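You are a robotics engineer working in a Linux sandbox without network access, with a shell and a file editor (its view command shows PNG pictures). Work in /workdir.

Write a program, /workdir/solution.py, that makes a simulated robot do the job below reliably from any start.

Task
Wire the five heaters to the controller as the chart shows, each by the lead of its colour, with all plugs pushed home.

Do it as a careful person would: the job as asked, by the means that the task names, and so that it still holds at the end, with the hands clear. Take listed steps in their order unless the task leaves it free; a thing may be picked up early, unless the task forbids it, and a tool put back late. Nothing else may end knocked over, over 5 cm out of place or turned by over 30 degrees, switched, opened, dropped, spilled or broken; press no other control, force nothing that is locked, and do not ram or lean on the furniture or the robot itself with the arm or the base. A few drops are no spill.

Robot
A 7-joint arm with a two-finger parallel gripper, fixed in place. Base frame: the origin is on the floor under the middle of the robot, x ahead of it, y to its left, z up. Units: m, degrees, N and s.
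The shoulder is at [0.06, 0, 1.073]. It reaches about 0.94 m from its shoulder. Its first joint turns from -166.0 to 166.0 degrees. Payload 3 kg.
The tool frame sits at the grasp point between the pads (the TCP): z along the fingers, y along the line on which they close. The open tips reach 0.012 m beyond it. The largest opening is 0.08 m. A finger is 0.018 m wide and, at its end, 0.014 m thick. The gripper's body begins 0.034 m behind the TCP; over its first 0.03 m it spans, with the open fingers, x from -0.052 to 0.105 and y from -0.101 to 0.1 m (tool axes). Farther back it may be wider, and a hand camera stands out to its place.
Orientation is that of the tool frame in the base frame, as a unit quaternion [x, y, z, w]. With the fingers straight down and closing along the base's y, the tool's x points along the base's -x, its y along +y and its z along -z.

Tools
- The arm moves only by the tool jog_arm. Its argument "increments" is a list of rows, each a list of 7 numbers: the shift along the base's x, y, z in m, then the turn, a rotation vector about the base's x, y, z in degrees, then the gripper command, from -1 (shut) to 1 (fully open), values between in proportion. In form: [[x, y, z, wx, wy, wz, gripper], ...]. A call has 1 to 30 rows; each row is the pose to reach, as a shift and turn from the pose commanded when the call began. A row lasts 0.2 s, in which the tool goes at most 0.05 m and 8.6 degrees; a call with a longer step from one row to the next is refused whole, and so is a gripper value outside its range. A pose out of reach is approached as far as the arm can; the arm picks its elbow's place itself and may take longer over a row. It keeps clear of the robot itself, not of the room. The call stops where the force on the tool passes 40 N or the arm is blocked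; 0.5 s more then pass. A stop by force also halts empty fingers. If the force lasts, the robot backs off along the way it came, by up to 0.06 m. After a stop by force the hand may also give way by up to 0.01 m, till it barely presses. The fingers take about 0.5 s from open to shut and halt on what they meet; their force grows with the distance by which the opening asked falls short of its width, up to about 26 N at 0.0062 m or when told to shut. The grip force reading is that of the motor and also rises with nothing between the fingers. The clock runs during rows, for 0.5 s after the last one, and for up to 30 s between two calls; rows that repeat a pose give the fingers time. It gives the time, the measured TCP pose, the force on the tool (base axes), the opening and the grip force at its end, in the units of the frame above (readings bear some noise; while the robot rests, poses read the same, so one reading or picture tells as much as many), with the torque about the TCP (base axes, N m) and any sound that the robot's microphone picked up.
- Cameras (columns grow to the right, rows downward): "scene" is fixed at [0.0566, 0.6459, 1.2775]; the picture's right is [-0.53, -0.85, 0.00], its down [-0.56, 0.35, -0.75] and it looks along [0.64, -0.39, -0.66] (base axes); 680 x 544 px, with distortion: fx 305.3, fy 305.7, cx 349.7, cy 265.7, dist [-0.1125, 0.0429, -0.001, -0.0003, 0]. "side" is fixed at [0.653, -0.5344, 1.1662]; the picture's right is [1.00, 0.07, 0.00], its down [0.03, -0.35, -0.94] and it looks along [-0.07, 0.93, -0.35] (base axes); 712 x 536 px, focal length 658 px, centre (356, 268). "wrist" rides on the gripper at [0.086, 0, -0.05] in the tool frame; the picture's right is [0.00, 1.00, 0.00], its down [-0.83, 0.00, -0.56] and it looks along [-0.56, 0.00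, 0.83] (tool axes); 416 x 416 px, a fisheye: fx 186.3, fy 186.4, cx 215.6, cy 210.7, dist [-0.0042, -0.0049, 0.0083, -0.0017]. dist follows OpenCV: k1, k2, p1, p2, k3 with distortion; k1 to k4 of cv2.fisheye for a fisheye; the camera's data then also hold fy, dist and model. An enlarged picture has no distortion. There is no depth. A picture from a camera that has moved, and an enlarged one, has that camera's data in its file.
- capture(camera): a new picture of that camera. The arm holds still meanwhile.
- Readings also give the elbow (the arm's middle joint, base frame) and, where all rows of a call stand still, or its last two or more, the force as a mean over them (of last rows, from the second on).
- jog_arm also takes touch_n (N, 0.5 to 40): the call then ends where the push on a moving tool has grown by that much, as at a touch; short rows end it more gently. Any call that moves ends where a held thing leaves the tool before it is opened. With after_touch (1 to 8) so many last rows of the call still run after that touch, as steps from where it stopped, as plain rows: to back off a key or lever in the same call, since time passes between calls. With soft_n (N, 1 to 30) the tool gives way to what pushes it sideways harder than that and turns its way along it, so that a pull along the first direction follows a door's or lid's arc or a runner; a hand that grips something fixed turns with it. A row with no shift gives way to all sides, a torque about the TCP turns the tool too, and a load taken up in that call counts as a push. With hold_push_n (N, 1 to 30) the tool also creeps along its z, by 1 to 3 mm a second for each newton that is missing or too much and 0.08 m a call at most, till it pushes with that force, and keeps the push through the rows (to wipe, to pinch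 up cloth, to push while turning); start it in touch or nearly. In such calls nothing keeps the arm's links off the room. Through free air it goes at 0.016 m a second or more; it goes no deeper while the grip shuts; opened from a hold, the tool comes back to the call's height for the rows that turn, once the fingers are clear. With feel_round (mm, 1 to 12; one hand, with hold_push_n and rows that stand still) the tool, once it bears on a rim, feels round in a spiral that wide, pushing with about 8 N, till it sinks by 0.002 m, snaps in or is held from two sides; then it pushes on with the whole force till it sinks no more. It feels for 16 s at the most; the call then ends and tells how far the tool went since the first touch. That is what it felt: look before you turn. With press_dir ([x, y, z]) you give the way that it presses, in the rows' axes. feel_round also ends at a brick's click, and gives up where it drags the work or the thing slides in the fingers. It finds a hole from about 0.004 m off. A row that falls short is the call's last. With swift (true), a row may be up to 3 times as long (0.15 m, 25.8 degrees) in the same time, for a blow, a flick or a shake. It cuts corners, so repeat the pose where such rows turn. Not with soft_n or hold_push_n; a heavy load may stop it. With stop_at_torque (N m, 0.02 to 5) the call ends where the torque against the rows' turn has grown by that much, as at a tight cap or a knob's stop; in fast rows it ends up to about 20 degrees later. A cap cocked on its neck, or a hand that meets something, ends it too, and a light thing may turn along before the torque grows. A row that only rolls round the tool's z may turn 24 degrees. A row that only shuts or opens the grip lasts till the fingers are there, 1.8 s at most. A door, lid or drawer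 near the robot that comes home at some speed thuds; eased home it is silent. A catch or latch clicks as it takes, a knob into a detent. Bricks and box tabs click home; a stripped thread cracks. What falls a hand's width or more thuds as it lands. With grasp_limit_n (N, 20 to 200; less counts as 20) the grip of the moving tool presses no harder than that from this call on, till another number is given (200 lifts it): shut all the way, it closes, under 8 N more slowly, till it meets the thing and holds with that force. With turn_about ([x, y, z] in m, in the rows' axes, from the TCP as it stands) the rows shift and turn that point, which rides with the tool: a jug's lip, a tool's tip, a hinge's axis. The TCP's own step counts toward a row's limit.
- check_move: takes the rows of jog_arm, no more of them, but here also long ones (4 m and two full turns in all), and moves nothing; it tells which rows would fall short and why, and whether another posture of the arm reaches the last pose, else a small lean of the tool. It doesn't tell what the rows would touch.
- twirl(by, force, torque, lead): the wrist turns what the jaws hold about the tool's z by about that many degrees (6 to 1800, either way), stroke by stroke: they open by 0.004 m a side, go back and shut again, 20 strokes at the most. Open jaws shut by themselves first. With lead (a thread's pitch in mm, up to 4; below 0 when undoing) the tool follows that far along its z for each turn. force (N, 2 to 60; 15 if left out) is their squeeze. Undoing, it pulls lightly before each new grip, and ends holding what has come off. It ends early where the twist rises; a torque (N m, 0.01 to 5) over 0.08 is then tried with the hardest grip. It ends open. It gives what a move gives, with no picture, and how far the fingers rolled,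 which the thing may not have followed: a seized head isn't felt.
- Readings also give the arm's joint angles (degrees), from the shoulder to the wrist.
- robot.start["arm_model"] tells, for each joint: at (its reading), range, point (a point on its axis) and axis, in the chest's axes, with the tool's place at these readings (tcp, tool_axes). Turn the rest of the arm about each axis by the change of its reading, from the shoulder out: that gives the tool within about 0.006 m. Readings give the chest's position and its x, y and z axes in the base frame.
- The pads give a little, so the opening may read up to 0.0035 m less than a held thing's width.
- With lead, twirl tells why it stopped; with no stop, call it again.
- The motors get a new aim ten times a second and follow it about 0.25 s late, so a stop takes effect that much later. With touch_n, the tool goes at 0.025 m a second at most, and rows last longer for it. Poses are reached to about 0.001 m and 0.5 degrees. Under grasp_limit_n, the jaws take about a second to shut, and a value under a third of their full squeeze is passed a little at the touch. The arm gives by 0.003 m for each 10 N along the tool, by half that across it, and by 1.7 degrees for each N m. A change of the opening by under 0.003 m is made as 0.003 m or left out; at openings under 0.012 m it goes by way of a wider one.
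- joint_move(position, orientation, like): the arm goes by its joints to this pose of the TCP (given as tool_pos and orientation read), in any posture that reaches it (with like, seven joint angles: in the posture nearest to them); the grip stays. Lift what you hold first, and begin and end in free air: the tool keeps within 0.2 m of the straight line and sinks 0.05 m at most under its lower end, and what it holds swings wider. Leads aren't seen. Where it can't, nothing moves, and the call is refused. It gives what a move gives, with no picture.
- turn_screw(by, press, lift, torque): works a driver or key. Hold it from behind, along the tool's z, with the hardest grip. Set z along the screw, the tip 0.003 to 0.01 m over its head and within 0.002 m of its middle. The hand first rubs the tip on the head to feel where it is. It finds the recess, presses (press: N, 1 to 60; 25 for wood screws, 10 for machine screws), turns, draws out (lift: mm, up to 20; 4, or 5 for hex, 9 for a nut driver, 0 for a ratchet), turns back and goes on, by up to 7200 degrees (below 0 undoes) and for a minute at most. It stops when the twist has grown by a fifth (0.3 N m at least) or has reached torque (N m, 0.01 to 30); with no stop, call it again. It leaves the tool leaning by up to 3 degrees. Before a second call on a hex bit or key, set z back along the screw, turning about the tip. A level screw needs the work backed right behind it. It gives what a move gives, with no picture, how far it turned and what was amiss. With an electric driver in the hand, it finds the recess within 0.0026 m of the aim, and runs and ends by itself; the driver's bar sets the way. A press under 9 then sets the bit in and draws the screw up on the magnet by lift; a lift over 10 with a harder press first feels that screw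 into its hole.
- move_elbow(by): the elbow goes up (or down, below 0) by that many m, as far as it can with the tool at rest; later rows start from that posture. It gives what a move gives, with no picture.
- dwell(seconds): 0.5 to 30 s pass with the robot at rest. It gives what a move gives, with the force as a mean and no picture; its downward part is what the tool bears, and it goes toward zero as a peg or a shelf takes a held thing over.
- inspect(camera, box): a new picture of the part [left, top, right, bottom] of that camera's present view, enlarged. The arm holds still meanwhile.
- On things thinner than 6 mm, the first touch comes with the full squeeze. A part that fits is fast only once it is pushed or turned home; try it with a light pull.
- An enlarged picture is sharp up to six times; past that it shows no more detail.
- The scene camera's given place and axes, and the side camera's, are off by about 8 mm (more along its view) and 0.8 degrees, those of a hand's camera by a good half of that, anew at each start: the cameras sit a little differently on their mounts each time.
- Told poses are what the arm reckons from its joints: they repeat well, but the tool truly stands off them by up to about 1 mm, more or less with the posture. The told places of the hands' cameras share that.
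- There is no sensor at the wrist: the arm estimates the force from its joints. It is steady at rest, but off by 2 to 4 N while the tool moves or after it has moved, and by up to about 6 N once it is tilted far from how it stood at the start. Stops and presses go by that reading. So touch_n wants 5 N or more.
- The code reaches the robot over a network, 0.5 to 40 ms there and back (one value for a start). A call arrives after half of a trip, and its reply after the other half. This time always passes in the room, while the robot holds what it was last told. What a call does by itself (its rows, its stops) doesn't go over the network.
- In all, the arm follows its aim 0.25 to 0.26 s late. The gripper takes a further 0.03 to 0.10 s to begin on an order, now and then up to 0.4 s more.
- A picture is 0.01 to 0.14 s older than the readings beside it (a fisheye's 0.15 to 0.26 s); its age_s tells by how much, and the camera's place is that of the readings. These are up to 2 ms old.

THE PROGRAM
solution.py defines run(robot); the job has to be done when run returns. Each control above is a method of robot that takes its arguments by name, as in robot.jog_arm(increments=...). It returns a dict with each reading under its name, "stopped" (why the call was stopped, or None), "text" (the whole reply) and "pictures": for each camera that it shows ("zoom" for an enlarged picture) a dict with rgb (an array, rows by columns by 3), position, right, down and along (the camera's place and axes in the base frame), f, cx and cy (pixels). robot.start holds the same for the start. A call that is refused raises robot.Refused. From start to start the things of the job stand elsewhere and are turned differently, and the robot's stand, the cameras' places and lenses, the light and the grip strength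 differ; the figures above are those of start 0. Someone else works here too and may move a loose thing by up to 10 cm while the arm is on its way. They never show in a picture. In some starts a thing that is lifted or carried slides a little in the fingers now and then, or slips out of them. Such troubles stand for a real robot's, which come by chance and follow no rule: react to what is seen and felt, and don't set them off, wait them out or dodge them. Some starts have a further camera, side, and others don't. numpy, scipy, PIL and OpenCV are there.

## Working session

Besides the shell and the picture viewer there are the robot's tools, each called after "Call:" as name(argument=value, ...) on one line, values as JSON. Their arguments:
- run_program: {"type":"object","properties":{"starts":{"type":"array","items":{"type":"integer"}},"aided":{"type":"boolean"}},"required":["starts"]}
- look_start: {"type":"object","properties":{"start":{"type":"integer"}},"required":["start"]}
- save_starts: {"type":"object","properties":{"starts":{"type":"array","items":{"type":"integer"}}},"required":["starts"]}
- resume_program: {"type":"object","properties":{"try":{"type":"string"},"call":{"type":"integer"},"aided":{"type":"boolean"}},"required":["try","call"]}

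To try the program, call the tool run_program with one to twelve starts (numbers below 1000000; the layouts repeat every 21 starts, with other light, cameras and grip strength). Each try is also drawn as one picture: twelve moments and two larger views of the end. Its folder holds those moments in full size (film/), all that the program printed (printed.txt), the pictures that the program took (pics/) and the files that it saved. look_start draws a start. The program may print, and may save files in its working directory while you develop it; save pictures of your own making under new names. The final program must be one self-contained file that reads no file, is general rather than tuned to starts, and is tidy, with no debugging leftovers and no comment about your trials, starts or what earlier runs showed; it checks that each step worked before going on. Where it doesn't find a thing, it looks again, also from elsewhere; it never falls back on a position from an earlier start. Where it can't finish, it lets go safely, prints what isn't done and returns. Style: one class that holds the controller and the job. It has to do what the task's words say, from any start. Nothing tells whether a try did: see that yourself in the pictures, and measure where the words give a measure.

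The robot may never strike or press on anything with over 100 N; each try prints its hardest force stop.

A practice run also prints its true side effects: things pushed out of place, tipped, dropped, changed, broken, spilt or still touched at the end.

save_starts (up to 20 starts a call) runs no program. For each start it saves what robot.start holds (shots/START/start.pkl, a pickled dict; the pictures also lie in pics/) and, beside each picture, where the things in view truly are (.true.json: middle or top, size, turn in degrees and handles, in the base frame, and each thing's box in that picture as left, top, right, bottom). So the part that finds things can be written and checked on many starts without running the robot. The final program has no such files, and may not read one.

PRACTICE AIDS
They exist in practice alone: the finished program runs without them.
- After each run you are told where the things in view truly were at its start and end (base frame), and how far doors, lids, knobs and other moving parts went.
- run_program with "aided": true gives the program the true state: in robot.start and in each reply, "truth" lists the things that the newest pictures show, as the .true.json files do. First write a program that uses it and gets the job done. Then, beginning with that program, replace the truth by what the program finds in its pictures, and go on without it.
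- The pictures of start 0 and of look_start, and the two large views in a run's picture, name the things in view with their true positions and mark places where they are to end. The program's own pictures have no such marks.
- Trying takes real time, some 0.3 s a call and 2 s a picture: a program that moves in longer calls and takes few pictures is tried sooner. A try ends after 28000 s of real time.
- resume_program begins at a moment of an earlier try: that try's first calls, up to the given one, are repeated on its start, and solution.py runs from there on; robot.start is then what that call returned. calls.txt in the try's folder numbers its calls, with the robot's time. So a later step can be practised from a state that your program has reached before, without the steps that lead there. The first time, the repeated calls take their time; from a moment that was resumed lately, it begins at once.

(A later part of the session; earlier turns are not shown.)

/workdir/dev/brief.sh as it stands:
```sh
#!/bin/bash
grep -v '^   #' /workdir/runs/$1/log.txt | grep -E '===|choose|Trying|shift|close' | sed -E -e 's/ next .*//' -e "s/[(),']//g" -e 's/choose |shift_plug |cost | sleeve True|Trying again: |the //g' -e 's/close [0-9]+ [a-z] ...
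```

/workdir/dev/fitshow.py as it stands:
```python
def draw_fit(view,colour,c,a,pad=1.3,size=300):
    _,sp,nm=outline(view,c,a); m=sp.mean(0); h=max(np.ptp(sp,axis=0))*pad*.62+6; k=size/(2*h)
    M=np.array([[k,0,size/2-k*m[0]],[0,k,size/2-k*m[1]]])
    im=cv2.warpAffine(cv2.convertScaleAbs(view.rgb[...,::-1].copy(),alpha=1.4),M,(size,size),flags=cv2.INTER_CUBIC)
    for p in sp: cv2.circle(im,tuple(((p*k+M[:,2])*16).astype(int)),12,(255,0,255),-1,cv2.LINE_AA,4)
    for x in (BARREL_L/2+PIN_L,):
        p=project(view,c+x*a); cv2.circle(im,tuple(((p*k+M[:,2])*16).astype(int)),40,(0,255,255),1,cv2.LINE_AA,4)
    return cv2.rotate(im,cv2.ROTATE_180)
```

Call:
run_program(starts=[61,82,76,64,65,66,67,69,70,73])

```text
start 61: the program ran to its end; ended at 864 s after 488 calls; force stops 0; side effects: none; picture: runs/028_start61/film.png
truly, at the start (base frame, m): red lead middle [0.468, 0.388, 0.733]; red plug middle [0.239, 0.572, 0.737], turned -129.0 degrees; red plug middle [0.697, 0.203, 0.737], turned 49.0 degrees; yellow lead middle [0.542, 0.269, 0.733]; yellow plug middle [0.334, 0.476, 0.737], turned -137.0 degrees; yellow plug middle [0.75, 0.061, 0.737], turned -151.0 degrees; blue lead middle [0.552, 0.157, 0.733]; blue plug middle [0.351, 0.371, 0.737], turned 44.0 degrees; blue plug middle [0.754, -0.058, 0.737], turned 46.0 degrees; green lead middle [0.568, 0.34, 0.733]; green plug middle [0.341, 0.528, 0.737], turned 49.0 degrees; green plug middle [0.791, 0.15, 0.737], turned -134.0 degrees; black lead middle [0.64, 0.287, 0.733]; black plug middle [0.442, 0.504, 0.737], turned -138.0 degrees; black plug middle [0.841, 0.073, 0.737], turned 44.0 degrees; scrap tray middle [0.035, 0.611, 0.745], turned -45.0 degrees
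truly, at the end (base frame, m): red lead middle [0.453, 0.329, 0.744]; red plug middle [0.407, 0.542, 0.766], turned -46.0 degrees; red plug middle [0.671, 0.278, 0.76], turned -45.0 degrees; yellow lead middle [0.496, 0.29, 0.743]; yellow plug middle [0.443, 0.506, 0.766], turned -45.0 degrees; yellow plug middle [0.712, 0.237, 0.76], turned -45.0 degrees; blue lead middle [0.463, 0.275, 0.747]; blue plug middle [0.478, 0.471, 0.766], turned -45.0 degrees; blue plug middle [0.63, 0.319, 0.76], turned -46.0 degrees; green lead middle [0.566, 0.221, 0.745]; green plug middle [0.513, 0.436, 0.766], turned -44.0 degrees; green plug middle [0.794, 0.155, 0.76], turned -44.0 degrees; black lead middle [0.566, 0.211, 0.742]; black plug middle [0.549, 0.4, 0.766], turned -44.0 degrees; black plug middle [0.753, 0.196, 0.76], turned -43.0 degrees
real 1174 cpu 72 seated 10 ['85:L-bla0', '134:L-red1', '183:L-gre0', '261:L-gre1', '310:L-yel1', '359:L-bla1', '437:L-red0']

start 82: the program ran to its end; ended at 1086 s after 615 calls; force stops 0; side effects: none; picture: runs/028_start82/film.png
truly, at the start (base frame, m): red lead middle [0.468, 0.388, 0.733]; red plug middle [0.239, 0.572, 0.737], turned -129.0 degrees; red plug middle [0.697, 0.203, 0.737], turned 49.0 degrees; yellow lead middle [0.542, 0.269, 0.733]; yellow plug middle [0.334, 0.476, 0.737], turned -137.0 degrees; yellow plug middle [0.75, 0.061, 0.737], turned -151.0 degrees; blue lead middle [0.552, 0.157, 0.733]; blue plug middle [0.351, 0.371, 0.737], turned 44.0 degrees; blue plug middle [0.754, -0.058, 0.737], turned 46.0 degrees; green lead middle [0.568, 0.34, 0.733]; green plug middle [0.341, 0.528, 0.737], turned 49.0 degrees; green plug middle [0.791, 0.15, 0.737], turned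 -134.0 degrees; black lead middle [0.64, 0.287, 0.733]; black plug middle [0.442, 0.504, 0.737], turned -138.0 degrees; black plug middle [0.841, 0.073, 0.737], turned 44.0 degrees
truly, at the end (base frame, m): red lead middle [0.45, 0.335, 0.741]; red plug middle [0.407, 0.542, 0.766], turned -40.0 degrees; red plug middle [0.671, 0.278, 0.76], turned 136.0 degrees; yellow lead middle [0.498, 0.28, 0.742]; yellow plug middle [0.443, 0.506, 0.766], turned -43.0 degrees; yellow plug middle [0.712, 0.237, 0.76], turned 140.0 degrees; blue lead middle [0.457, 0.28, 0.747]; blue plug middle [0.478, 0.471, 0.766], turned -45.0 degrees; blue plug middle [0.63, 0.319, 0.76], turned -46.0 degrees; green lead middle [0.574, 0.228, 0.741]; green plug middle [0.513, 0.436, 0.766], turned -45.0 degrees; green plug middle [0.794, 0.155, 0.76], turned -46.0 degrees; black lead middle [0.591, 0.181, 0.744]; black plug middle [0.549, 0.4, 0.766], turned -45.0 degrees; black plug middle [0.753, 0.196, 0.76], turned 136.0 degrees
real 1306 cpu 79 seated 10 ['84:black plug is not where it was seen', '94:black plug is not where it was seen', '106:L-red1', '155:L-yel1', '204:L-gre1', '224:L-bla1', '302:L-gre0', '321:black plug is not where it was seen', '331:C-bla0', '337:fingers did not take hold', '347:C-bla0', '354:lead was caught or lost on way', '368:black plug is not where it was seen', '379:black plug is not where it was seen', '390:black plug is not where it was seen', '400:C-bla0', '420:L-bla0']

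start 76: the program ran to its end; ended at 921 s after 522 calls; force stops 0; side effects: none; picture: runs/028_start76/film.png
truly, at the start (base frame, m): red lead middle [0.445, 0.382, 0.733]; red plug middle [0.238, 0.592, 0.737], turned -136.0 degrees; red plug middle [0.653, 0.175, 0.737], turned 45.0 degrees; yellow lead middle [0.612, 0.407, 0.733]; yellow plug middle [0.382, 0.584, 0.737], turned -137.0 degrees; yellow plug middle [0.846, 0.235, 0.737], turned 42.0 degrees; blue lead middle [0.493, 0.275, 0.733]; blue plug middle [0.282, 0.481, 0.737], turned 47.0 degrees; blue plug middle [0.703, 0.07, 0.737], turned 48.0 degrees; green lead middle [0.605, 0.398, 0.733]; green plug middle [0.408, 0.611, 0.737], turned 50.0 degrees; green plug middle [0.816, 0.201, 0.737], turned -123.0 degrees; black lead middle [0.705, 0.357, 0.733]; black plug middle [0.493, 0.557, 0.737], turned -134.0 degrees; black plug middle [0.897, 0.138, 0.737], turned 42.0 degrees
truly, at the end (base frame, m): red lead middle [0.488, 0.425, 0.742]; red plug middle [0.443, 0.648, 0.766], turned 178.0 degrees; red plug middle [0.706, 0.384, 0.76], turned 150.0 degrees; yellow lead middle [0.539, 0.394, 0.741]; yellow plug middle [0.478, 0.612, 0.766], turned -45.0 degrees; yellow plug middle [0.747, 0.343, 0.76], turned -46.0 degrees; blue lead middle [0.484, 0.391, 0.743]; blue plug middle [0.513, 0.577, 0.766], turned -40.0 degrees; blue plug middle [0.665, 0.425, 0.76], turned -46.0 degrees; green lead middle [0.6, 0.336, 0.742]; green plug middle [0.549, 0.542, 0.766], turned -44.0 degrees; green plug middle [0.83, 0.261, 0.76], turned -45.0 degrees; black lead middle [0.611, 0.288, 0.742]; black plug middle [0.584, 0.506, 0.766], turned -44.0 degrees; black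 plug middle [0.788, 0.302, 0.76], turned -43.0 degrees
real 1118 cpu 72 seated 10 ['108:L-bla0', '157:L-gre0', '234:L-yel1', '283:L-yel0', '332:L-gre1', '356:something is under fingers', '367:black plug is not where it was seen', '381:B-bla1', '400:black plug is not where it was seen', '442:B-bla1']

start 64: the program ran to its end; ended at 1151 s after 594 calls; force stops 0; side effects: none; picture: runs/028_start64/film.png
truly, at the start (base frame, m): red lead middle [0.4, 0.295, 0.733]; red plug middle [0.188, 0.499, 0.737], turned -134.0 degrees; red plug middle [0.615, 0.094, 0.737], turned 45.0 degrees; yellow lead middle [0.529, 0.284, 0.733]; yellow plug middle [0.323, 0.494, 0.737], turned -137.0 degrees; yellow plug middle [0.735, 0.075, 0.737], turned 99.0 degrees; blue lead middle [0.45, 0.191, 0.733]; blue plug middle [0.256, 0.412, 0.737], turned 43.0 degrees; blue plug middle [0.644, -0.03, 0.737], turned 44.0 degrees; green lead middle [0.599, 0.302, 0.733]; green plug middle [0.382, 0.5, 0.737], turned 48.0 degrees; green plug middle [0.813, 0.101, 0.737], turned -133.0 degrees; black lead middle [0.475, 0.23, 0.733]; black plug middle [0.279, 0.447, 0.737], turned -138.0 degrees; black plug middle [0.675, 0.016, 0.737], turned 48.0 degrees
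truly, at the end (base frame, m): red lead middle [0.451, 0.32, 0.743]; red plug middle [0.407, 0.542, 0.766], turned -45.0 degrees; red plug middle [0.671, 0.278, 0.76], turned 136.0 degrees; yellow lead middle [0.496, 0.279, 0.741]; yellow plug middle [0.443, 0.506, 0.766], turned -45.0 degrees; yellow plug middle [0.712, 0.237, 0.76], turned -47.0 degrees; blue lead middle [0.448, 0.286, 0.743]; blue plug middle [0.478, 0.471, 0.766], turned -44.0 degrees; blue plug middle [0.63, 0.319, 0.76], turned 149.0 degrees; green lead middle [0.621, 0.257, 0.74]; green plug middle [0.513, 0.436, 0.766], turned -43.0 degrees; green plug middle [0.794, 0.155, 0.76], turned -45.0 degrees; black lead middle [0.539, 0.219, 0.742]; black plug middle [0.549, 0.4, 0.766], turned 134.0 degrees; black plug middle [0.753, 0.196, 0.76], turned -47.0 degrees
real 1448 cpu 71 seated 10 ['138:L-gre0', '187:L-yel1', '322:L-yel0', '360:yellow plug sits askew in fingers', '422:red plug sits askew in fingers', '456:red plug sits askew in fingers', '470:B-red0', '509:red plug sits askew in fingers', '523:B-red0', '543:B-red0']

start 65: the program ran to its end; ended at 799 s after 460 calls; force stops 0; side effects: none; picture: runs/028_start65/film.png
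truly, at the start (base frame, m): red lead middle [0.387, 0.34, 0.733]; red plug middle [0.161, 0.528, 0.737], turned -130.0 degrees; red plug middle [0.615, 0.155, 0.737], turned 51.0 degrees; yellow lead middle [0.49, 0.456, 0.733]; yellow plug middle [0.279, 0.66, 0.737], turned -138.0 degrees; yellow plug middle [0.709, 0.263, 0.737], turned 39.0 degrees; blue lead middle [0.524, 0.21, 0.733]; blue plug middle [0.347, 0.441, 0.737], turned 25.0 degrees; blue plug middle [0.734, 0.006, 0.737], turned -133.0 degrees; green lead middle [0.564, 0.376, 0.733]; green plug middle [0.342, 0.567, 0.737], turned 47.0 degrees; green plug middle [0.782, 0.179, 0.737], turned -132.0 degrees; black lead middle [0.528, 0.351, 0.733]; black plug middle [0.309, 0.547, 0.737], turned -132.0 degrees; black plug middle [0.75, 0.158, 0.737], turned 50.0 degrees
truly, at the end (base frame, m): red lead middle [0.452, 0.389, 0.744]; red plug middle [0.407, 0.612, 0.766], turned -44.0 degrees; red plug middle [0.671, 0.348, 0.76], turned 166.0 degrees; yellow lead middle [0.488, 0.367, 0.741]; yellow plug middle [0.442, 0.577, 0.766], turned -45.0 degrees; yellow plug middle [0.712, 0.308, 0.76], turned -45.0 degrees; blue lead middle [0.448, 0.355, 0.744]; blue plug middle [0.478, 0.542, 0.766], turned -45.0 degrees; blue plug middle [0.63, 0.39, 0.76], turned -46.0 degrees; green lead middle [0.562, 0.303, 0.746]; green plug middle [0.513, 0.506, 0.766], turned -45.0 degrees; green plug middle [0.794, 0.225, 0.76], turned -44.0 degrees; black lead middle [0.537, 0.306, 0.742]; black plug middle [0.549, 0.471, 0.766], turned 134.0 degrees; black plug middle [0.753, 0.267, 0.76], turned -45.0 degrees
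real 1087 cpu 65 seated 10 ['78:L-bla0', '127:L-yel1', '205:L-gre0', '283:L-yel0', '331:L-gre1', '380:L-bla1']

start 66: the program ran to its end; ended at 775 s after 440 calls; force stops 0; side effects: none; picture: runs/028_start66/film.png
truly, at the start (base frame, m): red lead middle [0.464, 0.341, 0.733]; red plug middle [0.253, 0.546, 0.737], turned -134.0 degrees; red plug middle [0.677, 0.138, 0.737], turned 47.0 degrees; yellow lead middle [0.583, 0.372, 0.733]; yellow plug middle [0.376, 0.581, 0.737], turned -136.0 degrees; yellow plug middle [0.79, 0.163, 0.737], turned 59.0 degrees; blue lead middle [0.505, 0.257, 0.733]; blue plug middle [0.293, 0.461, 0.737], turned 47.0 degrees; blue plug middle [0.718, 0.054, 0.737], turned 49.0 degrees; green lead middle [0.602, 0.446, 0.733]; green plug middle [0.391, 0.651, 0.737], turned 46.0 degrees; green plug middle [0.811, 0.24, 0.737], turned -135.0 degrees; black lead middle [0.633, 0.283, 0.733]; black plug middle [0.411, 0.476, 0.737], turned -131.0 degrees; black plug middle [0.856, 0.092, 0.737], turned 50.0 degrees
truly, at the end (base frame, m): red lead middle [0.522, 0.391, 0.743]; red plug middle [0.478, 0.612, 0.766], turned 135.0 degrees; red plug middle [0.742, 0.349, 0.76], turned 136.0 degrees; yellow lead middle [0.575, 0.352, 0.741]; yellow plug middle [0.513, 0.577, 0.766], turned -44.0 degrees; yellow plug middle [0.783, 0.308, 0.76], turned -46.0 degrees; blue lead middle [0.519, 0.356, 0.743]; blue plug middle [0.549, 0.542, 0.766], turned -44.0 degrees; blue plug middle [0.701, 0.39, 0.76], turned -52.0 degrees; green lead middle [0.634, 0.296, 0.743]; green plug middle [0.584, 0.506, 0.766], turned -44.0 degrees; green plug middle [0.865, 0.225, 0.76], turned -45.0 degrees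; black lead middle [0.617, 0.285, 0.741]; black plug middle [0.619, 0.471, 0.766], turned 134.0 degrees; black plug middle [0.824, 0.266, 0.76], turned 138.0 degrees
real 1026 cpu 62 seated 10 ['137:L-gre0', '186:L-blu0', '234:L-gre1', '254:L-yel1', '360:L-yel0']

start 67: the program ran to its end; ended at 768 s after 431 calls; force stops 0; side effects: none; picture: runs/028_start67/film.png
truly, at the start (base frame, m): red lead middle [0.4, 0.311, 0.733]; red plug middle [0.195, 0.521, 0.737], turned -136.0 degrees; red plug middle [0.608, 0.103, 0.737], turned 45.0 degrees; yellow lead middle [0.516, 0.335, 0.733]; yellow plug middle [0.347, 0.569, 0.737], turned 38.0 degrees; yellow plug middle [0.684, 0.101, 0.737], turned -129.0 degrees; blue lead middle [0.487, 0.145, 0.733]; blue plug middle [0.273, 0.346, 0.737], turned 48.0 degrees; blue plug middle [0.701, -0.057, 0.737], turned 49.0 degrees; green lead middle [0.491, 0.377, 0.733]; green plug middle [0.261, 0.559, 0.737], turned -129.0 degrees; green plug middle [0.715, 0.19, 0.737], turned 45.0 degrees; black lead middle [0.563, 0.235, 0.733]; black plug middle [0.34, 0.426, 0.737], turned -129.0 degrees; black plug middle [0.801, 0.066, 0.737], turned 52.0 degrees
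truly, at the end (base frame, m): red lead middle [0.449, 0.322, 0.743]; red plug middle [0.407, 0.542, 0.766], turned -44.0 degrees; red plug middle [0.671, 0.278, 0.76], turned 138.0 degrees; yellow lead middle [0.491, 0.294, 0.74]; yellow plug middle [0.442, 0.506, 0.766], turned -46.0 degrees; yellow plug middle [0.712, 0.237, 0.76], turned -45.0 degrees; blue lead middle [0.45, 0.283, 0.743]; blue plug middle [0.478, 0.471, 0.766], turned -44.0 degrees; blue plug middle [0.63, 0.319, 0.76], turned -50.0 degrees; green lead middle [0.562, 0.226, 0.745]; green plug middle [0.513, 0.436, 0.766], turned 133.0 degrees; green plug middle [0.794, 0.155, 0.76], turned -45.0 degrees; black lead middle [0.549, 0.226, 0.741]; black plug middle [0.549, 0.4, 0.766], turned 133.0 degrees; black plug middle [0.753, 0.196, 0.76], turned -45.0 degrees
real 1095 cpu 56 seated 10 ['109:L-gre1', '187:L-gre0', '273:L-yel0', '351:L-bla1']

start 69: the program ran to its end; ended at 722 s after 604 calls; force stops 0; side effects: none; picture: runs/028_start69/film.png
truly, at the start (base frame, m): red lead middle [0.522, 0.175, 0.733]; red plug middle [0.313, 0.382, 0.737], turned -131.0 degrees; red plug middle [0.733, -0.029, 0.737], turned 46.0 degrees; yellow lead middle [0.467, 0.247, 0.733]; yellow plug middle [0.225, 0.413, 0.737], turned -129.0 degrees; yellow plug middle [0.71, 0.081, 0.737], turned -128.0 degrees; blue lead middle [0.571, 0.077, 0.733]; blue plug middle [0.358, 0.28, 0.737], turned 48.0 degrees; blue plug middle [0.784, -0.126, 0.737], turned 49.0 degrees; green lead middle [0.584, 0.293, 0.733]; green plug middle [0.365, 0.489, 0.737], turned 48.0 degrees; green plug middle [0.801, 0.095, 0.737], turned -133.0 degrees; black lead middle [0.629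, 0.177, 0.733]; black plug middle [0.397, 0.356, 0.737], turned -128.0 degrees; black plug middle [0.864, 0.0, 0.737], turned 53.0 degrees; scrap tray middle [0.106, 0.54, 0.745], turned -45.0 degrees
truly, at the end (base frame, m): red lead middle [0.531, 0.203, 0.736]; red plug middle [0.316, 0.38, 0.738], turned 56.0 degrees; red plug middle [0.742, 0.207, 0.76], turned 160.0 degrees; yellow lead middle [0.54, 0.231, 0.741]; yellow plug middle [0.324, 0.424, 0.737], turned 49.0 degrees; yellow plug middle [0.783, 0.166, 0.76], turned -45.0 degrees; blue lead middle [0.52, 0.213, 0.743]; blue plug middle [0.549, 0.4, 0.766], turned -43.0 degrees; blue plug middle [0.701, 0.248, 0.76], turned -47.0 degrees; green lead middle [0.627, 0.164, 0.739]; green plug middle [0.584, 0.365, 0.766], turned -41.0 degrees; green plug middle [0.814, -0.04, 0.738], turned -146.0 degrees; black lead middle [0.636, 0.144, 0.737]; black plug middle [0.619, 0.329, 0.766], turned 134.0 degrees; black plug middle [0.865, 0.001, 0.738], turned 53.0 degrees
Traceback (most recent call last):
  File "solution.py", line 1430, in wire
    try: super().wire()
         ~~~~~~~~~~~~^^
  File "solution.py", line 1338, in wire
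    raise Trouble("too many attempts failed")
<run_path>.Trouble: too many attempts failed

real 915 cpu 43 seated 6 ['138:L-gre0', '187:L-gre1', '265:L-yel0', '276:arm fell short', '278:arm fell short', '283:arm fell short', '288:arm fell short', '293:arm fell short', '298:arm fell short', '303:arm fell short', '308:arm fell short', '313:arm fell short', '318:arm fell short', '323:arm fell short', '328:arm fell short', '333:arm fell short', '338:arm fell short', '343:arm fell short', '348:arm fell short', '353:arm fell short', '358:arm fell short', '363:arm fell short', '368:arm fell short', '373:arm fell short', '378:arm fell short', '383:arm fell short', '388:arm fell short', '393:arm fell short', '398:arm fell short', '403:arm fell short', '408:arm fell short', '413:arm fell short', '418:arm fell short', '423:arm fell short', '425:arm fell short', '430:arm fell short', '435:arm fell short', '440:arm fell short', '442:arm fell short', '447:arm fell short', '452:arm fell short', '457:arm fell short', '462:arm fell short', '467:arm fell short', '472:arm fell short', '477:arm fell short', '482:arm fell short', '487:arm fell short', '492:arm fell short', '497:arm fell short', '502:arm fell short', '507:arm fell short', '512:arm fell short', '517:arm fell short', '519:arm fell short', '524:arm fell short', '529:arm fell short', '534:arm fell short', '536:arm fell short', '541:arm fell short', '546:arm fell short', '551:arm fell short', '553:arm fell short', '558:arm fell short', '563:arm fell short', '568:arm fell short', '570:arm fell short', '575:arm fell short', '580:arm fell short', '585:arm fell short', '587:arm fell short', '592:arm fell short', '597:arm fell short', '602:arm fell short']

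start 70: the program ran to its end; ended at 723 s after 423 calls; force stops 0; side effects: none; picture: runs/028_start70/film.png
truly, at the start (base frame, m): red lead middle [0.458, 0.347, 0.733]; red plug middle [0.256, 0.56, 0.737], turned -137.0 degrees; red plug middle [0.682, 0.162, 0.737], turned 61.0 degrees; yellow lead middle [0.557, 0.427, 0.733]; yellow plug middle [0.353, 0.638, 0.737], turned -137.0 degrees; yellow plug middle [0.774, 0.229, 0.737], turned 58.0 degrees; blue lead middle [0.456, 0.291, 0.733]; blue plug middle [0.253, 0.5, 0.737], turned -129.0 degrees; blue plug middle [0.659, 0.079, 0.737], turned 44.0 degrees; green lead middle [0.619, 0.323, 0.733]; green plug middle [0.398, 0.517, 0.737], turned 49.0 degrees; green plug middle [0.838, 0.126, 0.737], turned -132.0 degrees; black lead middle [0.536, 0.237, 0.733]; black plug middle [0.31, 0.423, 0.738], turned -113.0 degrees; black plug middle [0.756, 0.044, 0.737], turned 50.0 degrees; scrap tray middle [0.071, 0.646, 0.745], turned -45.0 degrees
truly, at the end (base frame, m): red lead middle [0.483, 0.363, 0.741]; red plug middle [0.443, 0.577, 0.766], turned -46.0 degrees; red plug middle [0.706, 0.313, 0.76], turned 142.0 degrees; yellow lead middle [0.538, 0.315, 0.74]; yellow plug middle [0.478, 0.542, 0.766], turned -43.0 degrees; yellow plug middle [0.747, 0.272, 0.76], turned -46.0 degrees; blue lead middle [0.484, 0.321, 0.743]; blue plug middle [0.513, 0.506, 0.766], turned 125.0 degrees; blue plug middle [0.665, 0.354, 0.76], turned 137.0 degrees; green lead middle [0.602, 0.27, 0.741]; green plug middle [0.549, 0.471, 0.766], turned -45.0 degrees; green plug middle [0.829, 0.19, 0.76], turned -45.0 degrees; black lead middle [0.581, 0.238, 0.742]; black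 plug middle [0.584, 0.436, 0.766], turned -41.0 degrees; black plug middle [0.788, 0.231, 0.76], turned -44.0 degrees
real 1065 cpu 55 seated 10 ['108:L-yel1', '186:L-gre0', '294:L-yel0', '372:L-gre1']

start 73: the program ran to its end; ended at 705 s after 401 calls; force stops 0; side effects: none; picture: runs/028_start73/film.png
truly, at the start (base frame, m): red lead middle [0.516, 0.318, 0.733]; red plug middle [0.306, 0.524, 0.737], turned -135.0 degrees; red plug middle [0.728, 0.115, 0.737], turned 46.0 degrees; yellow lead middle [0.499, 0.419, 0.733]; yellow plug middle [0.277, 0.611, 0.737], turned -132.0 degrees; yellow plug middle [0.723, 0.228, 0.737], turned 64.0 degrees; blue lead middle [0.494, 0.275, 0.733]; blue plug middle [0.293, 0.489, 0.737], turned 44.0 degrees; blue plug middle [0.695, 0.06, 0.737], turned 46.0 degrees; green lead middle [0.659, 0.368, 0.733]; green plug middle [0.455, 0.58, 0.737], turned 44.0 degrees; green plug middle [0.86, 0.153, 0.737], turned -137.0 degrees; black lead middle [0.629, 0.283, 0.733]; black plug middle [0.411, 0.48, 0.737], turned -132.0 degrees; black plug middle [0.849, 0.088, 0.737], turned 49.0 degrees
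truly, at the end (base frame, m): red lead middle [0.524, 0.389, 0.743]; red plug middle [0.478, 0.612, 0.766], turned 132.0 degrees; red plug middle [0.742, 0.349, 0.76], turned 137.0 degrees; yellow lead middle [0.56, 0.364, 0.741]; yellow plug middle [0.513, 0.577, 0.766], turned -44.0 degrees; yellow plug middle [0.783, 0.308, 0.76], turned -48.0 degrees; blue lead middle [0.513, 0.362, 0.743]; blue plug middle [0.549, 0.542, 0.766], turned 131.0 degrees; blue plug middle [0.701, 0.39, 0.76], turned -56.0 degrees; green lead middle [0.634, 0.299, 0.744]; green plug middle [0.584, 0.506, 0.766], turned -44.0 degrees; green plug middle [0.865, 0.225, 0.76], turned -45.0 degrees; black lead middle [0.61, 0.296, 0.741]; black plug middle [0.619, 0.471, 0.766], turned 134.0 degrees; black plug middle [0.824, 0.266, 0.76], turned -103.0 degrees
real 1023 cpu 53 seated 10 ['166:L-gre0', '215:L-blu0', '292:L-gre1']
```

```bash
cd /workdir && awk '/=== look from call 2[45]/{p=1} p{print} /#298/{exit}' runs/028_start69/log.txt | cut -c1-330
```

```text
=== look from call 254 seated 6
   #255 t466.4 d[-141.2, -147.6, 84.4] w[-22, 21, 0]  p[-138.2, -192.6, 234.2] F[1, -1, -1] g0.0799 q[84, -5, -29, 140, -2, 52, 10] 
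   #257 t469.2 d[301.8, -0.2, 0.3] w[0, 0, 0]  p[163.4, -192.1, 234.8] F[1, -2, 1] g0.0799 q[68, 5, -50, 130, 0, 54, -26] 
   #259 t472.0 d[303.2, -0.6, -0.3] w[0, 0, 0]  p[466.3, -193.1, 234.2] F[0, -2, -2] g0.0799 q[30, 42, -45, 85, 24, 69, -63] 
unwind 261 [4.2, 34.1, -10.0, 85.3, -0.5, 66.4, -49.4] [ 0.4666 -0.193   0.2348] 473.7
plugs red0 [-132, -186, 7] 90 | yellow0 [-165, -198, 7] 95 | green1 [487, -129, 7] -100 | black1 [493, -68, 7] -80
choose shift_plug yellow 0 lengthwise cost 1.87 next [('yellow', 0), ('black', 1)]
   #263 t480.6 d[-631.1, -12.1, -145.3] w[29, -26, 5]  p[-165.4, -205.5, 89.0] F[1, -1, 1] g0.0421 q[104, 22, -38, 139, 164, 6, -141] 
close 264 yellow at [-165.3 -197.9    9.5] yaw 93.2 pitch 0.2 sup [0.93 0.87] sleeve True
shift 265 yellow0 [-165, -198, 10] 93 lengthwise 1.65 -> yellow0 [-165, -145, 7] 93
   #266 t484.3 d[0.3, 6.2, -38.8] w[-20, 17, -2]  p[-164.3, -199.3, 49.7] F[0, -1, -1] g0.0421 q[39, 38, 28, 118, 140, -28, -131] 
   #267 t486.0 d[-0.9, -0.0, -21.5] w[0, 0, 0] {'touch_n': 6} p[-165.2, -198.6, 28.5] F[-1, -3, 1] g0.0421 q[41, 40, 26, 118, 138, -26, -129] 
   #268 t487.5 d[0.0, -0.7, -4.3] w[0, 0, 0] {'touch_n': 6} p[-165.5, -200.6, 25.5] F[0, -4, 5] g0.0421 q[42, 40, 25, 118, 137, -26, -128] 
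   #269 t488.9 d[0.0, 0.0, 0.0] w[0, 0, 0]  p[-165.5, -199.5, 25.6] F[0, -1, 6] g0.031 q[42, 40, 26, 118, 137, -26, -128] 
   #270 t491.5 d[0.0, 0.0, 52.4] w[0, 0, 0] {'touch_n': 14} p[-165.2, -200.1, 76.4] F[1, -1, 0] g0.031 q[35, 35, 33, 119, 140, -31, -132] 
   #271 t494.3 d[-0.3, 52.3, 0.0] w[0, 0, 0] {'touch_n': 14} p[-165.3, -149.5, 75.0] F[-2, 1, -1] g0.031 q[49, 38, 13, 105, 164, -32, -156] 
   #272 t497.7 d[0.0, 0.0, -51.5] w[0, 0, 0] {'touch_n': 6} p[-165.8, -147.3, 25.6] F[-1, -1, 1] g0.031 q[44, 46, 21, 103, 148, -32, -143] ["stopped in row 13: the force on the tool changed by as much as was asked; the commanded pose now lies on the row's line, as far along as the tool got"]
   #273 t499.1 d[0.0, 0.0, 0.0] w[0, 0, 0]  p[-165.8, -147.3, 25.6] F[-1, -2, 0] g0.0418 q[44, 46, 21, 103, 148, -32, -143] 
   #274 t501.5 d[0.0, 0.0, 52.4] w[0, 0, 0] {'touch_n': 9} p[-165.0, -149.0, 68.3] F[-1, -4, 0] g0.0418 q[49, 40, 13, 104, 163, -32, -156] 
=== look from call 274 seated 6
   #275 t502.4 d[0.0, 0.0, 9.7] w[0, 0, 0]  p[-164.7, -150.1, 77.4] F[-1, -2, 2] g0.0418 q[48, 38, 13, 105, 163, -32, -156] 
   #276 t503.6 d[25.4, -42.6, 157.1] w[-10, 9, -3]  p[-164.8, -150.1, 77.4] F[-1, -2, 2] g0.0799 q[48, 38, 13, 105, 163, -32, -156] 
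Trying again: the arm fell short.
   #277 t504.7 d[0.0, 0.0, 82.6] w[0, 0, 0] {'touch_n': 9} p[-164.6, -150.6, 85.8] F[-2, -2, 1] g0.0799 q[48, 37, 14, 106, 163, -33, -156] 
=== look from call 277 seated 6
   #278 t505.5 d[25.3, -42.1, 148.7] w[-10, 9, -3]  p[-163.7, -153.2, 88.6] F[-1, 0, 0] g0.0799 q[48, 36, 14, 107, 163, -32, -156] 
Trying again: the arm fell short.
   #279 t506.5 d[0.0, 0.0, 71.4] w[0, 0, 0] {'touch_n': 9} p[-163.6, -154.0, 96.2] F[-1, -2, 0] g0.0799 q[47, 35, 14, 107, 163, -33, -156] 
=== look from call 279 seated 6
   #280 t507.3 d[33.1, 4.5, 146.5] w[-21, 13, 17]  p[-163.0, -155.1, 98.0] F[-1, -2, -1] g0.0799 q[47, 34, 15, 108, 163, -33, -156] 
   #283 t509.1 d[335.6, 5.7, 144.6] w[-21, 13, 17]  p[-152.6, -155.9, 101.3] F[-2, -2, 0] g0.0799 q[45, 34, 15, 109, 163, -32, -157] 
Trying again: the arm fell short.
   #284 t510.2 d[0.0, 0.0, 58.7] w[0, 0, 0] {'touch_n': 9} p[-152.4, -157.5, 109.7] F[0, -2, 1] g0.0799 q[44, 33, 16, 109, 163, -33, -157] 
=== look from call 284 seated 6
   #285 t510.9 d[-21.0, -61.2, 113.1] w[-5, 5, -23]  p[-153.6, -164.3, 117.0] F[0, -2, 0] g0.0799 q[45, 30, 16, 111, 164, -32, -155] 
   #288 t512.9 d[283.1, -54.4, 105.9] w[-5, 6, -22]  p[-122.2, -171.9, 127.5] F[-1, -1, -1] g0.0799 q[40, 28, 17, 114, 164, -32, -157] 
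Trying again: the arm fell short.
   #289 t514.0 d[0.0, 0.0, 32.5] w[0, 0, 0] {'touch_n': 9} p[-122.2, -172.5, 134.0] F[-2, -1, -2] g0.0799 q[40, 27, 17, 114, 164, -33, -157] 
=== look from call 289 seated 6
   #290 t514.7 d[-17.1, -20.2, 100.5] w[-11, 10, 1]  p[-121.8, -173.1, 134.9] F[-2, 0, -2] g0.0799 q[39, 26, 18, 115, 165, -32, -157] 
   #293 t516.5 d[285.4, -19.5, 99.7] w[-12, 11, 1]  p[-111.2, -175.2, 137.5] F[-1, -1, 0] g0.0799 q[37, 26, 18, 116, 165, -32, -159] 
Trying again: the arm fell short.
   #294 t517.5 d[0.0, 0.0, 22.5] w[0, 0, 0] {'touch_n': 9} p[-110.8, -176.1, 143.0] F[0, -1, -1] g0.0799 q[37, 25, 18, 116, 165, -33, -159] 
=== look from call 294 seated 6
   #295 t518.3 d[-28.6, -16.7, 91.5] w[-12, 11, 1]  p[-111.9, -176.5, 144.3] F[0, -1, 0] g0.0799 q[37, 25, 19, 116, 165, -33, -159] 
   #298 t520.1 d[275.5, -16.2, 90.3] w[-12, 11, 1]  p[-101.2, -178.7, 146.3] F[-1, -1, 0] g0.0799 q[35, 24, 19, 117, 165, -33, -160] 
```

```bash
cd /workdir && dev/brief.sh 028_start82 | grep -E 'black' ; echo; dev/brief.sh 028_start76 | grep -E 'black 1'; echo; dev/brief.sh 028_start64 | tail -12; grep -E '^held' runs/028_start64/log.txt
```

```text
74 | black 0 lengthwise 1.33 |  [-38.6 -10.6 7.5] yaw 88.5 pitch -0.0 sup [0.29 0.45] | black plug is not where it was seen. 
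85 | black 0 lengthwise 1.33 |  [-39.2 -9.8 7.5] yaw 87.9 pitch 0.0 sup [0.36 0.45] | black plug is not where it was seen. 
213 | black 1 lengthwise 0.6 |  [527.4 -29.9 7.5] yaw -89.6 pitch 0.0 sup [0.75 0.89] | -> [507 -175 7] -90 
233 | plug_in black 1 barrel 0.12 |  [ 508.6 -173.8 7.5] yaw -91.1 pitch -0.0 sup [0.79 0.89] 
311 | black 0 lengthwise 1.33 |  [-26.5 -9.7 7.5] yaw 88.5 pitch 0.0 sup [0.34 0.45] | black plug is not where it was seen. 
322 | black 0 cable 8.72 | -> [184 -105 7] 68 | fingers did not take hold. 
338 | black 0 cable 8.23 | -> [153 -65 7] 65 | lead was caught or lost on way. 
358 | black 0 lengthwise 1.39 |  [ 16. -20.3 7.5] yaw 82.5 pitch -0.0 sup [0.38 0.56] | black plug is not where it was seen. 
369 | black 0 lengthwise 1.39 |  [ 16.6 -22.5 9.5] yaw 74.0 pitch -7.5 sup [0.35 0.69] sleeve False | black plug is not where it was seen. 
380 | black 0 lengthwise 1.39 |  [ 16.2 -20.7 7.5] yaw 82.8 pitch -0.0 sup [0.37 0.66] | black plug is not where it was seen. 
391 | black 0 cable 7.41 | -> [98 -65 7] 62 
409 | black 0 lengthwise 0.88 |  [ 89.6 -61.9 7.5] yaw 64.1 pitch -0.0 sup [0.72 0.93] | -> [90 -185 7] 64 
429 | plug_in black 0 barrel 0.12 |  [ 75.1 -192.4 9.5] yaw 99.5 pitch -4.9 sup [0.85 0.93] 

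341 | plug_in black 1 barrel 0.12 |  [560.1 -46. 7.5] yaw -93.3 pitch -0.0 sup [0.82 0.57] | something is under fingers. 
357 | plug_in black 1 barrel 0.12 |  [559.9 -45.9 7.5] yaw -93.3 pitch -0.0 sup [0.83 0.05] | black plug is not where it was seen. 
368 | black 1 barrel 0.28 |  [559.7 -46.3 7.5] yaw -93.3 pitch -0.0 sup [0.81 0.35] | -> [540 -175 7] -93 
390 | plug_in black 1 barrel 0.12 |  [ 549.8 -179.9 7.5] yaw -116.6 pitch 0.0 sup [0.75 0.15] | black plug is not where it was seen. 
431 | black 1 barrel 0.12 |  [ 549.7 -180.3 7.5] yaw -116.6 pitch 0.0 sup [0.69 0.27] | -> [570 -205 7] -97 
451 | plug_in black 1 barrel 0.12 |  [ 574.6 -199.3 7.5] yaw -93.4 pitch -0.0 sup [0.75 0.44] 

254 | plug_in black 1 barrel 0.12 |  [ 458.9 -189.6 7.5] yaw -92.7 pitch 0.0 sup [0.81 0.9 ] 
282 | plug_in green 1 barrel 0.12 |  [548.2 -38. 7.5] yaw -86.8 pitch -0.0 sup [0.72 0.7 ] 
311 | yellow 0 lengthwise 0.99 |  [-107.7 -98.6 7.5] yaw 94.6 pitch -0.0 sup [1. 0.83] | -> [-128 -135 7] 95 
331 | plug_in yellow 0 barrel 0.12 |  [-130. -135.3 7.5] yaw 95.4 pitch -0.0 sup [0.82 0.91] | yellow plug sits askew in fingers. 
364 | plug_in yellow 0 barrel 0.12 |  [-130.9 -137.5 7.5] yaw 86.2 pitch -0.0 sup [0.75 0.91] 
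392 | plug_in red 0 barrel 0.12 |  [-200.3 -185.4 7.5] yaw 86.6 pitch -0.0 sup [0.86 0.98] | red plug sits askew in fingers. 
426 | plug_in red 0 barrel 0.12 |  [-201.9 -185.7 7.5] yaw 86.1 pitch -0.0 sup [0.86 0.97] | red plug sits askew in fingers. 
460 | red 0 barrel 0.12 |  [-200.8 -186.8 7.5] yaw 85.5 pitch -0.0 sup [0.86 0.97] | -> [-181 -155 7] 85 
479 | plug_in red 0 barrel 0.12 |  [-181.7 -155.8 7.5] yaw 84.6 pitch -0.0 sup [0.87 0.98] | red plug sits askew in fingers. 
513 | red 0 barrel 0.12 |  [-184.2 -156.5 7.5] yaw 79.0 pitch -0.0 sup [0.88 0.98] | -> [-184 -195 7] 79 
532 | red 0 barrel 0.12 |  [-184.7 -196.2 7.5] yaw 78.6 pitch -0.0 sup [0.82 0.99] | -> [-205 -165 7] 79 
552 | plug_in red 0 barrel 0.12 |  [-205.2 -164.7 7.5] yaw 78.7 pitch -0.0 sup [0.88 0.99] 
held 58 blue tool [-0.3  1.5 10.4] pitch 66.8 yaw -0.2 sup [0.82] sleeve True
held 88 black tool [ 0.5  1.4 12.2] pitch 72.1 yaw 0.2 sup [0.61] sleeve True
held 117 red tool [ 1.   1.4 13.2] pitch 70.4 yaw -0.4 sup [0.87] sleeve True
held 166 green tool [0.4 1.8 8.8] pitch 67.4 yaw 0.7 sup [0.79] sleeve True
held 215 yellow tool [0.  1.6 9.9] pitch 67.1 yaw -0.8 sup [0.86] sleeve True
held 244 blue tool [ 1.8  1.7 12.7] pitch 66.4 yaw 0.6 sup [0.88] sleeve True
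held 272 black tool [-0.5  1.8 11. ] pitch 67.3 yaw -0.6 sup [0.54] sleeve True
held 301 green tool [ 0.7  1.6 12.1] pitch 67.3 yaw -0.3 sup [0.88] sleeve True
held 349 yellow tool [ 2.3  1.7 11.6] pitch 57.0 yaw -0.1 sup [0.71] sleeve True
held 360 yellow tool [0.4 1.6 8.5] pitch 76.9 yaw 0.5 sup [0.7] sleeve True
held 382 yellow tool [0.6 1.8 9.4] pitch 65.9 yaw 0.3 sup [0.72] sleeve True
held 411 red tool [ 1.4  0.7 10.3] pitch 62.3 yaw -3.5 sup [0.7] sleeve True
held 422 red tool [1.3 1.7 7.4] pitch 79.5 yaw 0.1 sup [0.69] sleeve True
held 445 red tool [ 2.8  1.5 10.3] pitch 60.0 yaw -0.3 sup [0.68] sleeve True
held 456 red tool [2.3 1.4 8.5] pitch 77.5 yaw 0.3 sup [0.69] sleeve True
held 498 red tool [ 1.7  0.1 10. ] pitch 61.6 yaw -4.2 sup [0.71] sleeve True
held 509 red tool [1.1 1.8 7.7] pitch 82.0 yaw 0.4 sup [0.72] sleeve True
held 571 red tool [1.7 1.6 8.9] pitch 67.5 yaw 1.0 sup [0.65] sleeve True
```

```bash
cd /workdir && sed -n '/=== look from call 392/,/=== look from call 426/p' runs/028_start64/log.txt | cut -c1-250; grep -E '^(held|socket|touch|felt|push)' runs/028_start64/log.txt | sed -n '41,75p' | cut -c1-120 | tr '\n' ';'; cat dev/cl.py | head -30
```

```text
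=== look from call 392 seated 9
   #393 t729.8 d[-90.6, -145.4, 83.6] w[-22, 22, 0]  p[-139.2, -192.4, 233.9] F[0, 2, 0] g0.0798 q[86, 0, -20, 134, 4, 53, 19] 
   #395 t732.5 d[302.7, -0.4, 0.6] w[0, 0, 0]  p[163.7, -192.8, 234.4] F[0, 0, 1] g0.0798 q[66, -3, -36, 137, -5, 53, -12] 
   #397 t735.3 d[303.0, 0.0, 0.1] w[0, 0, 0]  p[466.4, -192.9, 234.7] F[0, 2, 0] g0.0798 q[43, 28, -46, 105, 16, 61, -54] 
unwind 399 [12.7, 21.2, -11.6, 105.4, -1.4, 59.8, -42.6] [ 0.4666 -0.1932  0.2346] 737.1
plugs red0 [-201, -186, 7] 85
choose plug_in red 0 barrel cost 0.12 next [('red', 0)]
   #401 t742.8 d[-664.9, 7.4, -152.8] w[34, -2, 83]  p[-198.4, -185.6, 82.4] F[0, 1, 0] g0.0277 q[39, 24, 33, 139, 41, 12, -101] 
close 402 red at [-200.3 -185.4    7.5] yaw 86.6 pitch -0.0 sup [0.86 0.98] sleeve True
grip 403 red0 [-200, -185, 7] 87 gap 0.028 cost 0.12 up 9.3
   #404 t744.8 d[1.1, 0.0, -41.6] w[0, 0, 2]  p[-197.4, -185.7, 40.1] F[1, 0, 0] g0.0277 q[39, 32, 32, 137, 39, 7, -104] 
   #405 t746.4 d[0.1, 0.2, -19.3] w[0, 0, 0] {'touch_n': 6} p[-197.1, -185.8, 21.0] F[1, 0, 0] g0.0277 q[39, 36, 32, 136, 39, 4, -105] 
   #406 t747.9 d[-0.2, 0.3, -4.2] w[0, 0, 0] {'touch_n': 6} p[-197.2, -185.3, 16.7] F[0, 0, 0] g0.0277 q[39, 37, 32, 135, 38, 4, -106] 
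   #407 t749.2 d[0.0, 0.0, 0.0] w[0, 0, 0]  p[-197.2, -185.3, 16.7] F[0, 0, 0] g0.0136 q[39, 37, 32, 135, 38, 4, -106] 
   #408 t752.3 d[0.0, 0.0, 61.3] w[0, 0, 0] {'touch_n': 14} p[-197.4, -185.5, 77.9] F[0, 1, -2] g0.0136 q[40, 25, 32, 139, 40, 12, -102] 
   #409 t758.0 d[124.4, 40.5, 0.1] w[-31, 1, -85] {'touch_n': 14} p[-72.6, -144.5, 78.3] F[0, 0, 0] g0.0136 q[79, 24, -19, 132, 17, 32, 0] 
held 411 red tool [ 1.4  0.7 10.3] pitch 62.3 yaw -3.5 sup [0.7] sleeve True
   #412 t763.7 d[-25.9, 59.9, -39.7] w[24, -23, 4] {'touch_n': 14} p[-98.7, -84.6, 38.5] F[3, -1, 0] g0.0136 q[66, 37, -1, 134, 23, -19, -7] 
socket 413 None lean 27.7
   #414 t765.3 d[0.2, 23.0, 7.1] w[0, 0, 0] {'touch_n': 14} p[-99.1, -61.8, 45.6] F[1, 1, -1] g0.0136 q[68, 37, -4, 130, 24, -15, -7] 
   #415 t766.2 d[0.6, 6.2, 0.0] w[0, 0, 0] {'touch_n': 14} p[-97.6, -55.8, 45.1] F[1, -1, -1] g0.0136 q[66, 38, -3, 129, 23, -15, -7] 
   #416 t768.2 d[-0.9, 16.2, 0.5] w[0, 0, 0] {'touch_n': 6} p[-98.5, -48.0, 45.3] F[1, 0, -1] g0.0136 q[67, 38, -3, 128, 23, -14, -7] ["stopped in row 7: the force on the tool changed by as much as was asked; the commanded pose now lies on the row's 
touch 416 1.5 [-98.5 -48.   45.3]
   #417 t785.4 d[0.0, 0.0, 0.0] w[0, 0, 0] {'hold_push_n': 8, 'feel_round': 4} p[-101.5, -45.5, 45.5] F[3, -8, -2] g0.0139 q[68, 38, -4, 127, 23, -13, -7] 
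felt 417 3.9 [-101.5  -45.5   45.5]
   #418 t787.5 d[0.0, -39.5, 0.0] w[0, 0, 0] {'touch_n': 38} p[-102.3, -81.6, 47.7] F[0, 0, 0] g0.0139 q[67, 36, -2, 134, 23, -17, -6] 
   #419 t789.3 d[0.0, 0.0, 30.3] w[0, 0, 0] {'touch_n': 14} p[-102.0, -81.6, 77.5] F[1, 1, -3] g0.0139 q[70, 31, -5, 136, 24, -14, -7] 
   #420 t792.6 d[29.0, -63.4, 0.5] w[-24, 22, -3] {'touch_n': 14} p[-73.3, -145.1, 78.6] F[1, 0, 0] g0.0139 q[80, 24, -21, 133, 18, 31, 0] 
held 422 red tool [1.3 1.7 7.4] pitch 79.5 yaw 0.1 sup [0.69] sleeve True
Trying again: the red plug sits askew in the fingers.
   #423 t800.3 d[-124.0, -40.3, 0.0] w[31, -1, 85] {'touch_n': 14} p[-197.3, -185.3, 78.7] F[1, 1, -1] g0.0139 q[45, 24, 27, 138, 44, 13, -105] 
   #424 t804.3 d[0.0, 0.0, -62.0] w[0, 0, 0] {'touch_n': 6} p[-197.1, -185.5, 18.4] F[-1, 0, 2] g0.0139 q[43, 35, 30, 135, 45, 6, -110] ["stopped in row 16: the force on the tool changed by as much as was asked; the commanded pose now lies on the row
   #425 t805.7 d[0.0, 0.0, 0.0] w[0, 0, 0]  p[-197.0, -185.5, 18.4] F[-1, 0, 0] g0.0278 q[43, 35, 29, 135, 45, 6, -110] 
   #426 t811.9 d[0.0, 0.0, 141.6] w[0, 0, 0] {'touch_n': 9} p[-197.3, -186.0, 160.1] F[0, 0, -1] g0.0278 q[43, 10, 28, 141, 39, 24, -97] 
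=== look from call 426 seated 9
held 349 yellow tool [ 2.3  1.7 11.6] pitch 57.0 yaw -0.1 sup [0.71] sleeve True;socket 351 None lean 33.0;touch 354 2.0 [-47.6 -48.3  46.5];felt 355 4.5 [-46.7 -45.8  46.9];held 360 yellow tool [0.4 1.6 8.5] pitch 76.9 yaw 0.5 sup [0.7] sleeve True;held 382 yellow tool [0.6 1.8 9.4] pitch 65.9 yaw 0.3 sup [0.72] sleeve True;socket 384 [-0.7  0.   0.2] lean 24.1;touch 387 10.2 [-48.7 -39.1  44.4];felt 388 20.0 [-48.5 -29.2  44.6];push 389 -17.5 True;held 411 red tool [ 1.4  0.7 10.3] pitch 62.3 yaw -3.5 sup [0.7] sleeve True;socket 413 None lean 27.7;touch 416 1.5 [-98.5 -48.   45.3];felt 417 3.9 [-101.5  -45.5   45.5];held 422 red tool [1.3 1.7 7.4] pitch 79.5 yaw 0.1 sup [0.69] sleeve True;held 445 red tool [ 2.8  1.5 10.3] pitch 60.0 yaw -0.3 sup [0.68] sleeve True;socket 447 None lean 30.0;touch 450 1.8 [-97.2 -47.   46.3];felt 451 4.2 [-96.1 -44.6  46.7];held 456 red tool [2.3 1.4 8.5] pitch 77.5 yaw 0.3 sup [0.69] sleeve True;held 498 red tool [ 1.7  0.1 10. ] pitch 61.6 yaw -4.2 sup [0.71] sleeve True;socket 500 None lean 28.3;touch 503 1.7 [-99.3 -47.5  45.3];felt 504 4.1 [-97.7 -45.1  45.6];held 509 red tool [1.1 1.8 7.7] pitch 82.0 yaw 0.4 sup [0.72] sleeve True;held 571 red tool [1.7 1.6 8.9] pitch 67.5 yaw 1.0 sup [0.65] sleeve True;socket 573 [-0.8 -0.   0.1] lean 22.5;touch 576 10.3 [-99.1 -37.6  45.1];felt 577 19.7 [-99.3 -28.2  45.2];push 578 -16.3 True;"""cl.py RUN:CALL ...: redo close looks"""
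import sys,time,pickle; sys.path.insert(0,'/workdir')
a=sys.argv; sys.argv=a[:1]; __n=__name__; __name__='x'
exec(open('/workdir/dev/replay.py').read()); exec(open('/workdir/dev/fitshow.py').read())
import re
logs={}
def redo(run,n):
    if run not in logs: logs[run]=(load(run)[0],_U(open(f'/workdir/runs/{run}/log.pkl','rb')).load())
    log,D=logs[run]; call=max(c for c in D['states'] if c<n)
    j=replay(run,call,log); old=[x for x in D['notes'] if x[1]==n and x[0]=='close'][0]
    plug=min((p for p in j.scene.plugs if p.colour==old[2]),key=lambda p:np.linalg.norm(p.centre-old[3]))
    pic=[l for l in log if l['n']==n][0]; j.enlarge=lambda p:remounted(as_view(pic['pic']),j.mount); j.move=lambda *a,**k:None
    out={}; j.note=lambda k,*a:out.update(r=a)
    try: j.look_closely(plug,Record(gap=0,tcp=np.zeros(3),axes=None)); ok=True
    except Trouble: ok=False
    return j,old,out['r'],ok
if __n=='__main__':
    ims=[]
    for x in a[1:]:
        run,n=x.split(':'); j,old,(col,views,c,ax,sup),ok=redo(run,int(n))
        print(x,col,(j.on_bench(c)*1000).round(1),np.round(sup,2),ok,'old',(j.on_bench(old[3])*1000).round(1))
        sh=changed(views[0],rgb=np.repeat(views[0].shares[col][...,None]*180,3,2).astype(np.uint8))
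        ims+=[draw_fit(views[0],col,c,ax,2.4,260),draw_fit(sh,col,c,ax,2.4,260),draw_fit(views[1],col,c,ax,2.4,260)]
    mont(ims,6,None,'/workdir/m.jpg')
```

View /workdir/runs/028_start64/tiles.jpg

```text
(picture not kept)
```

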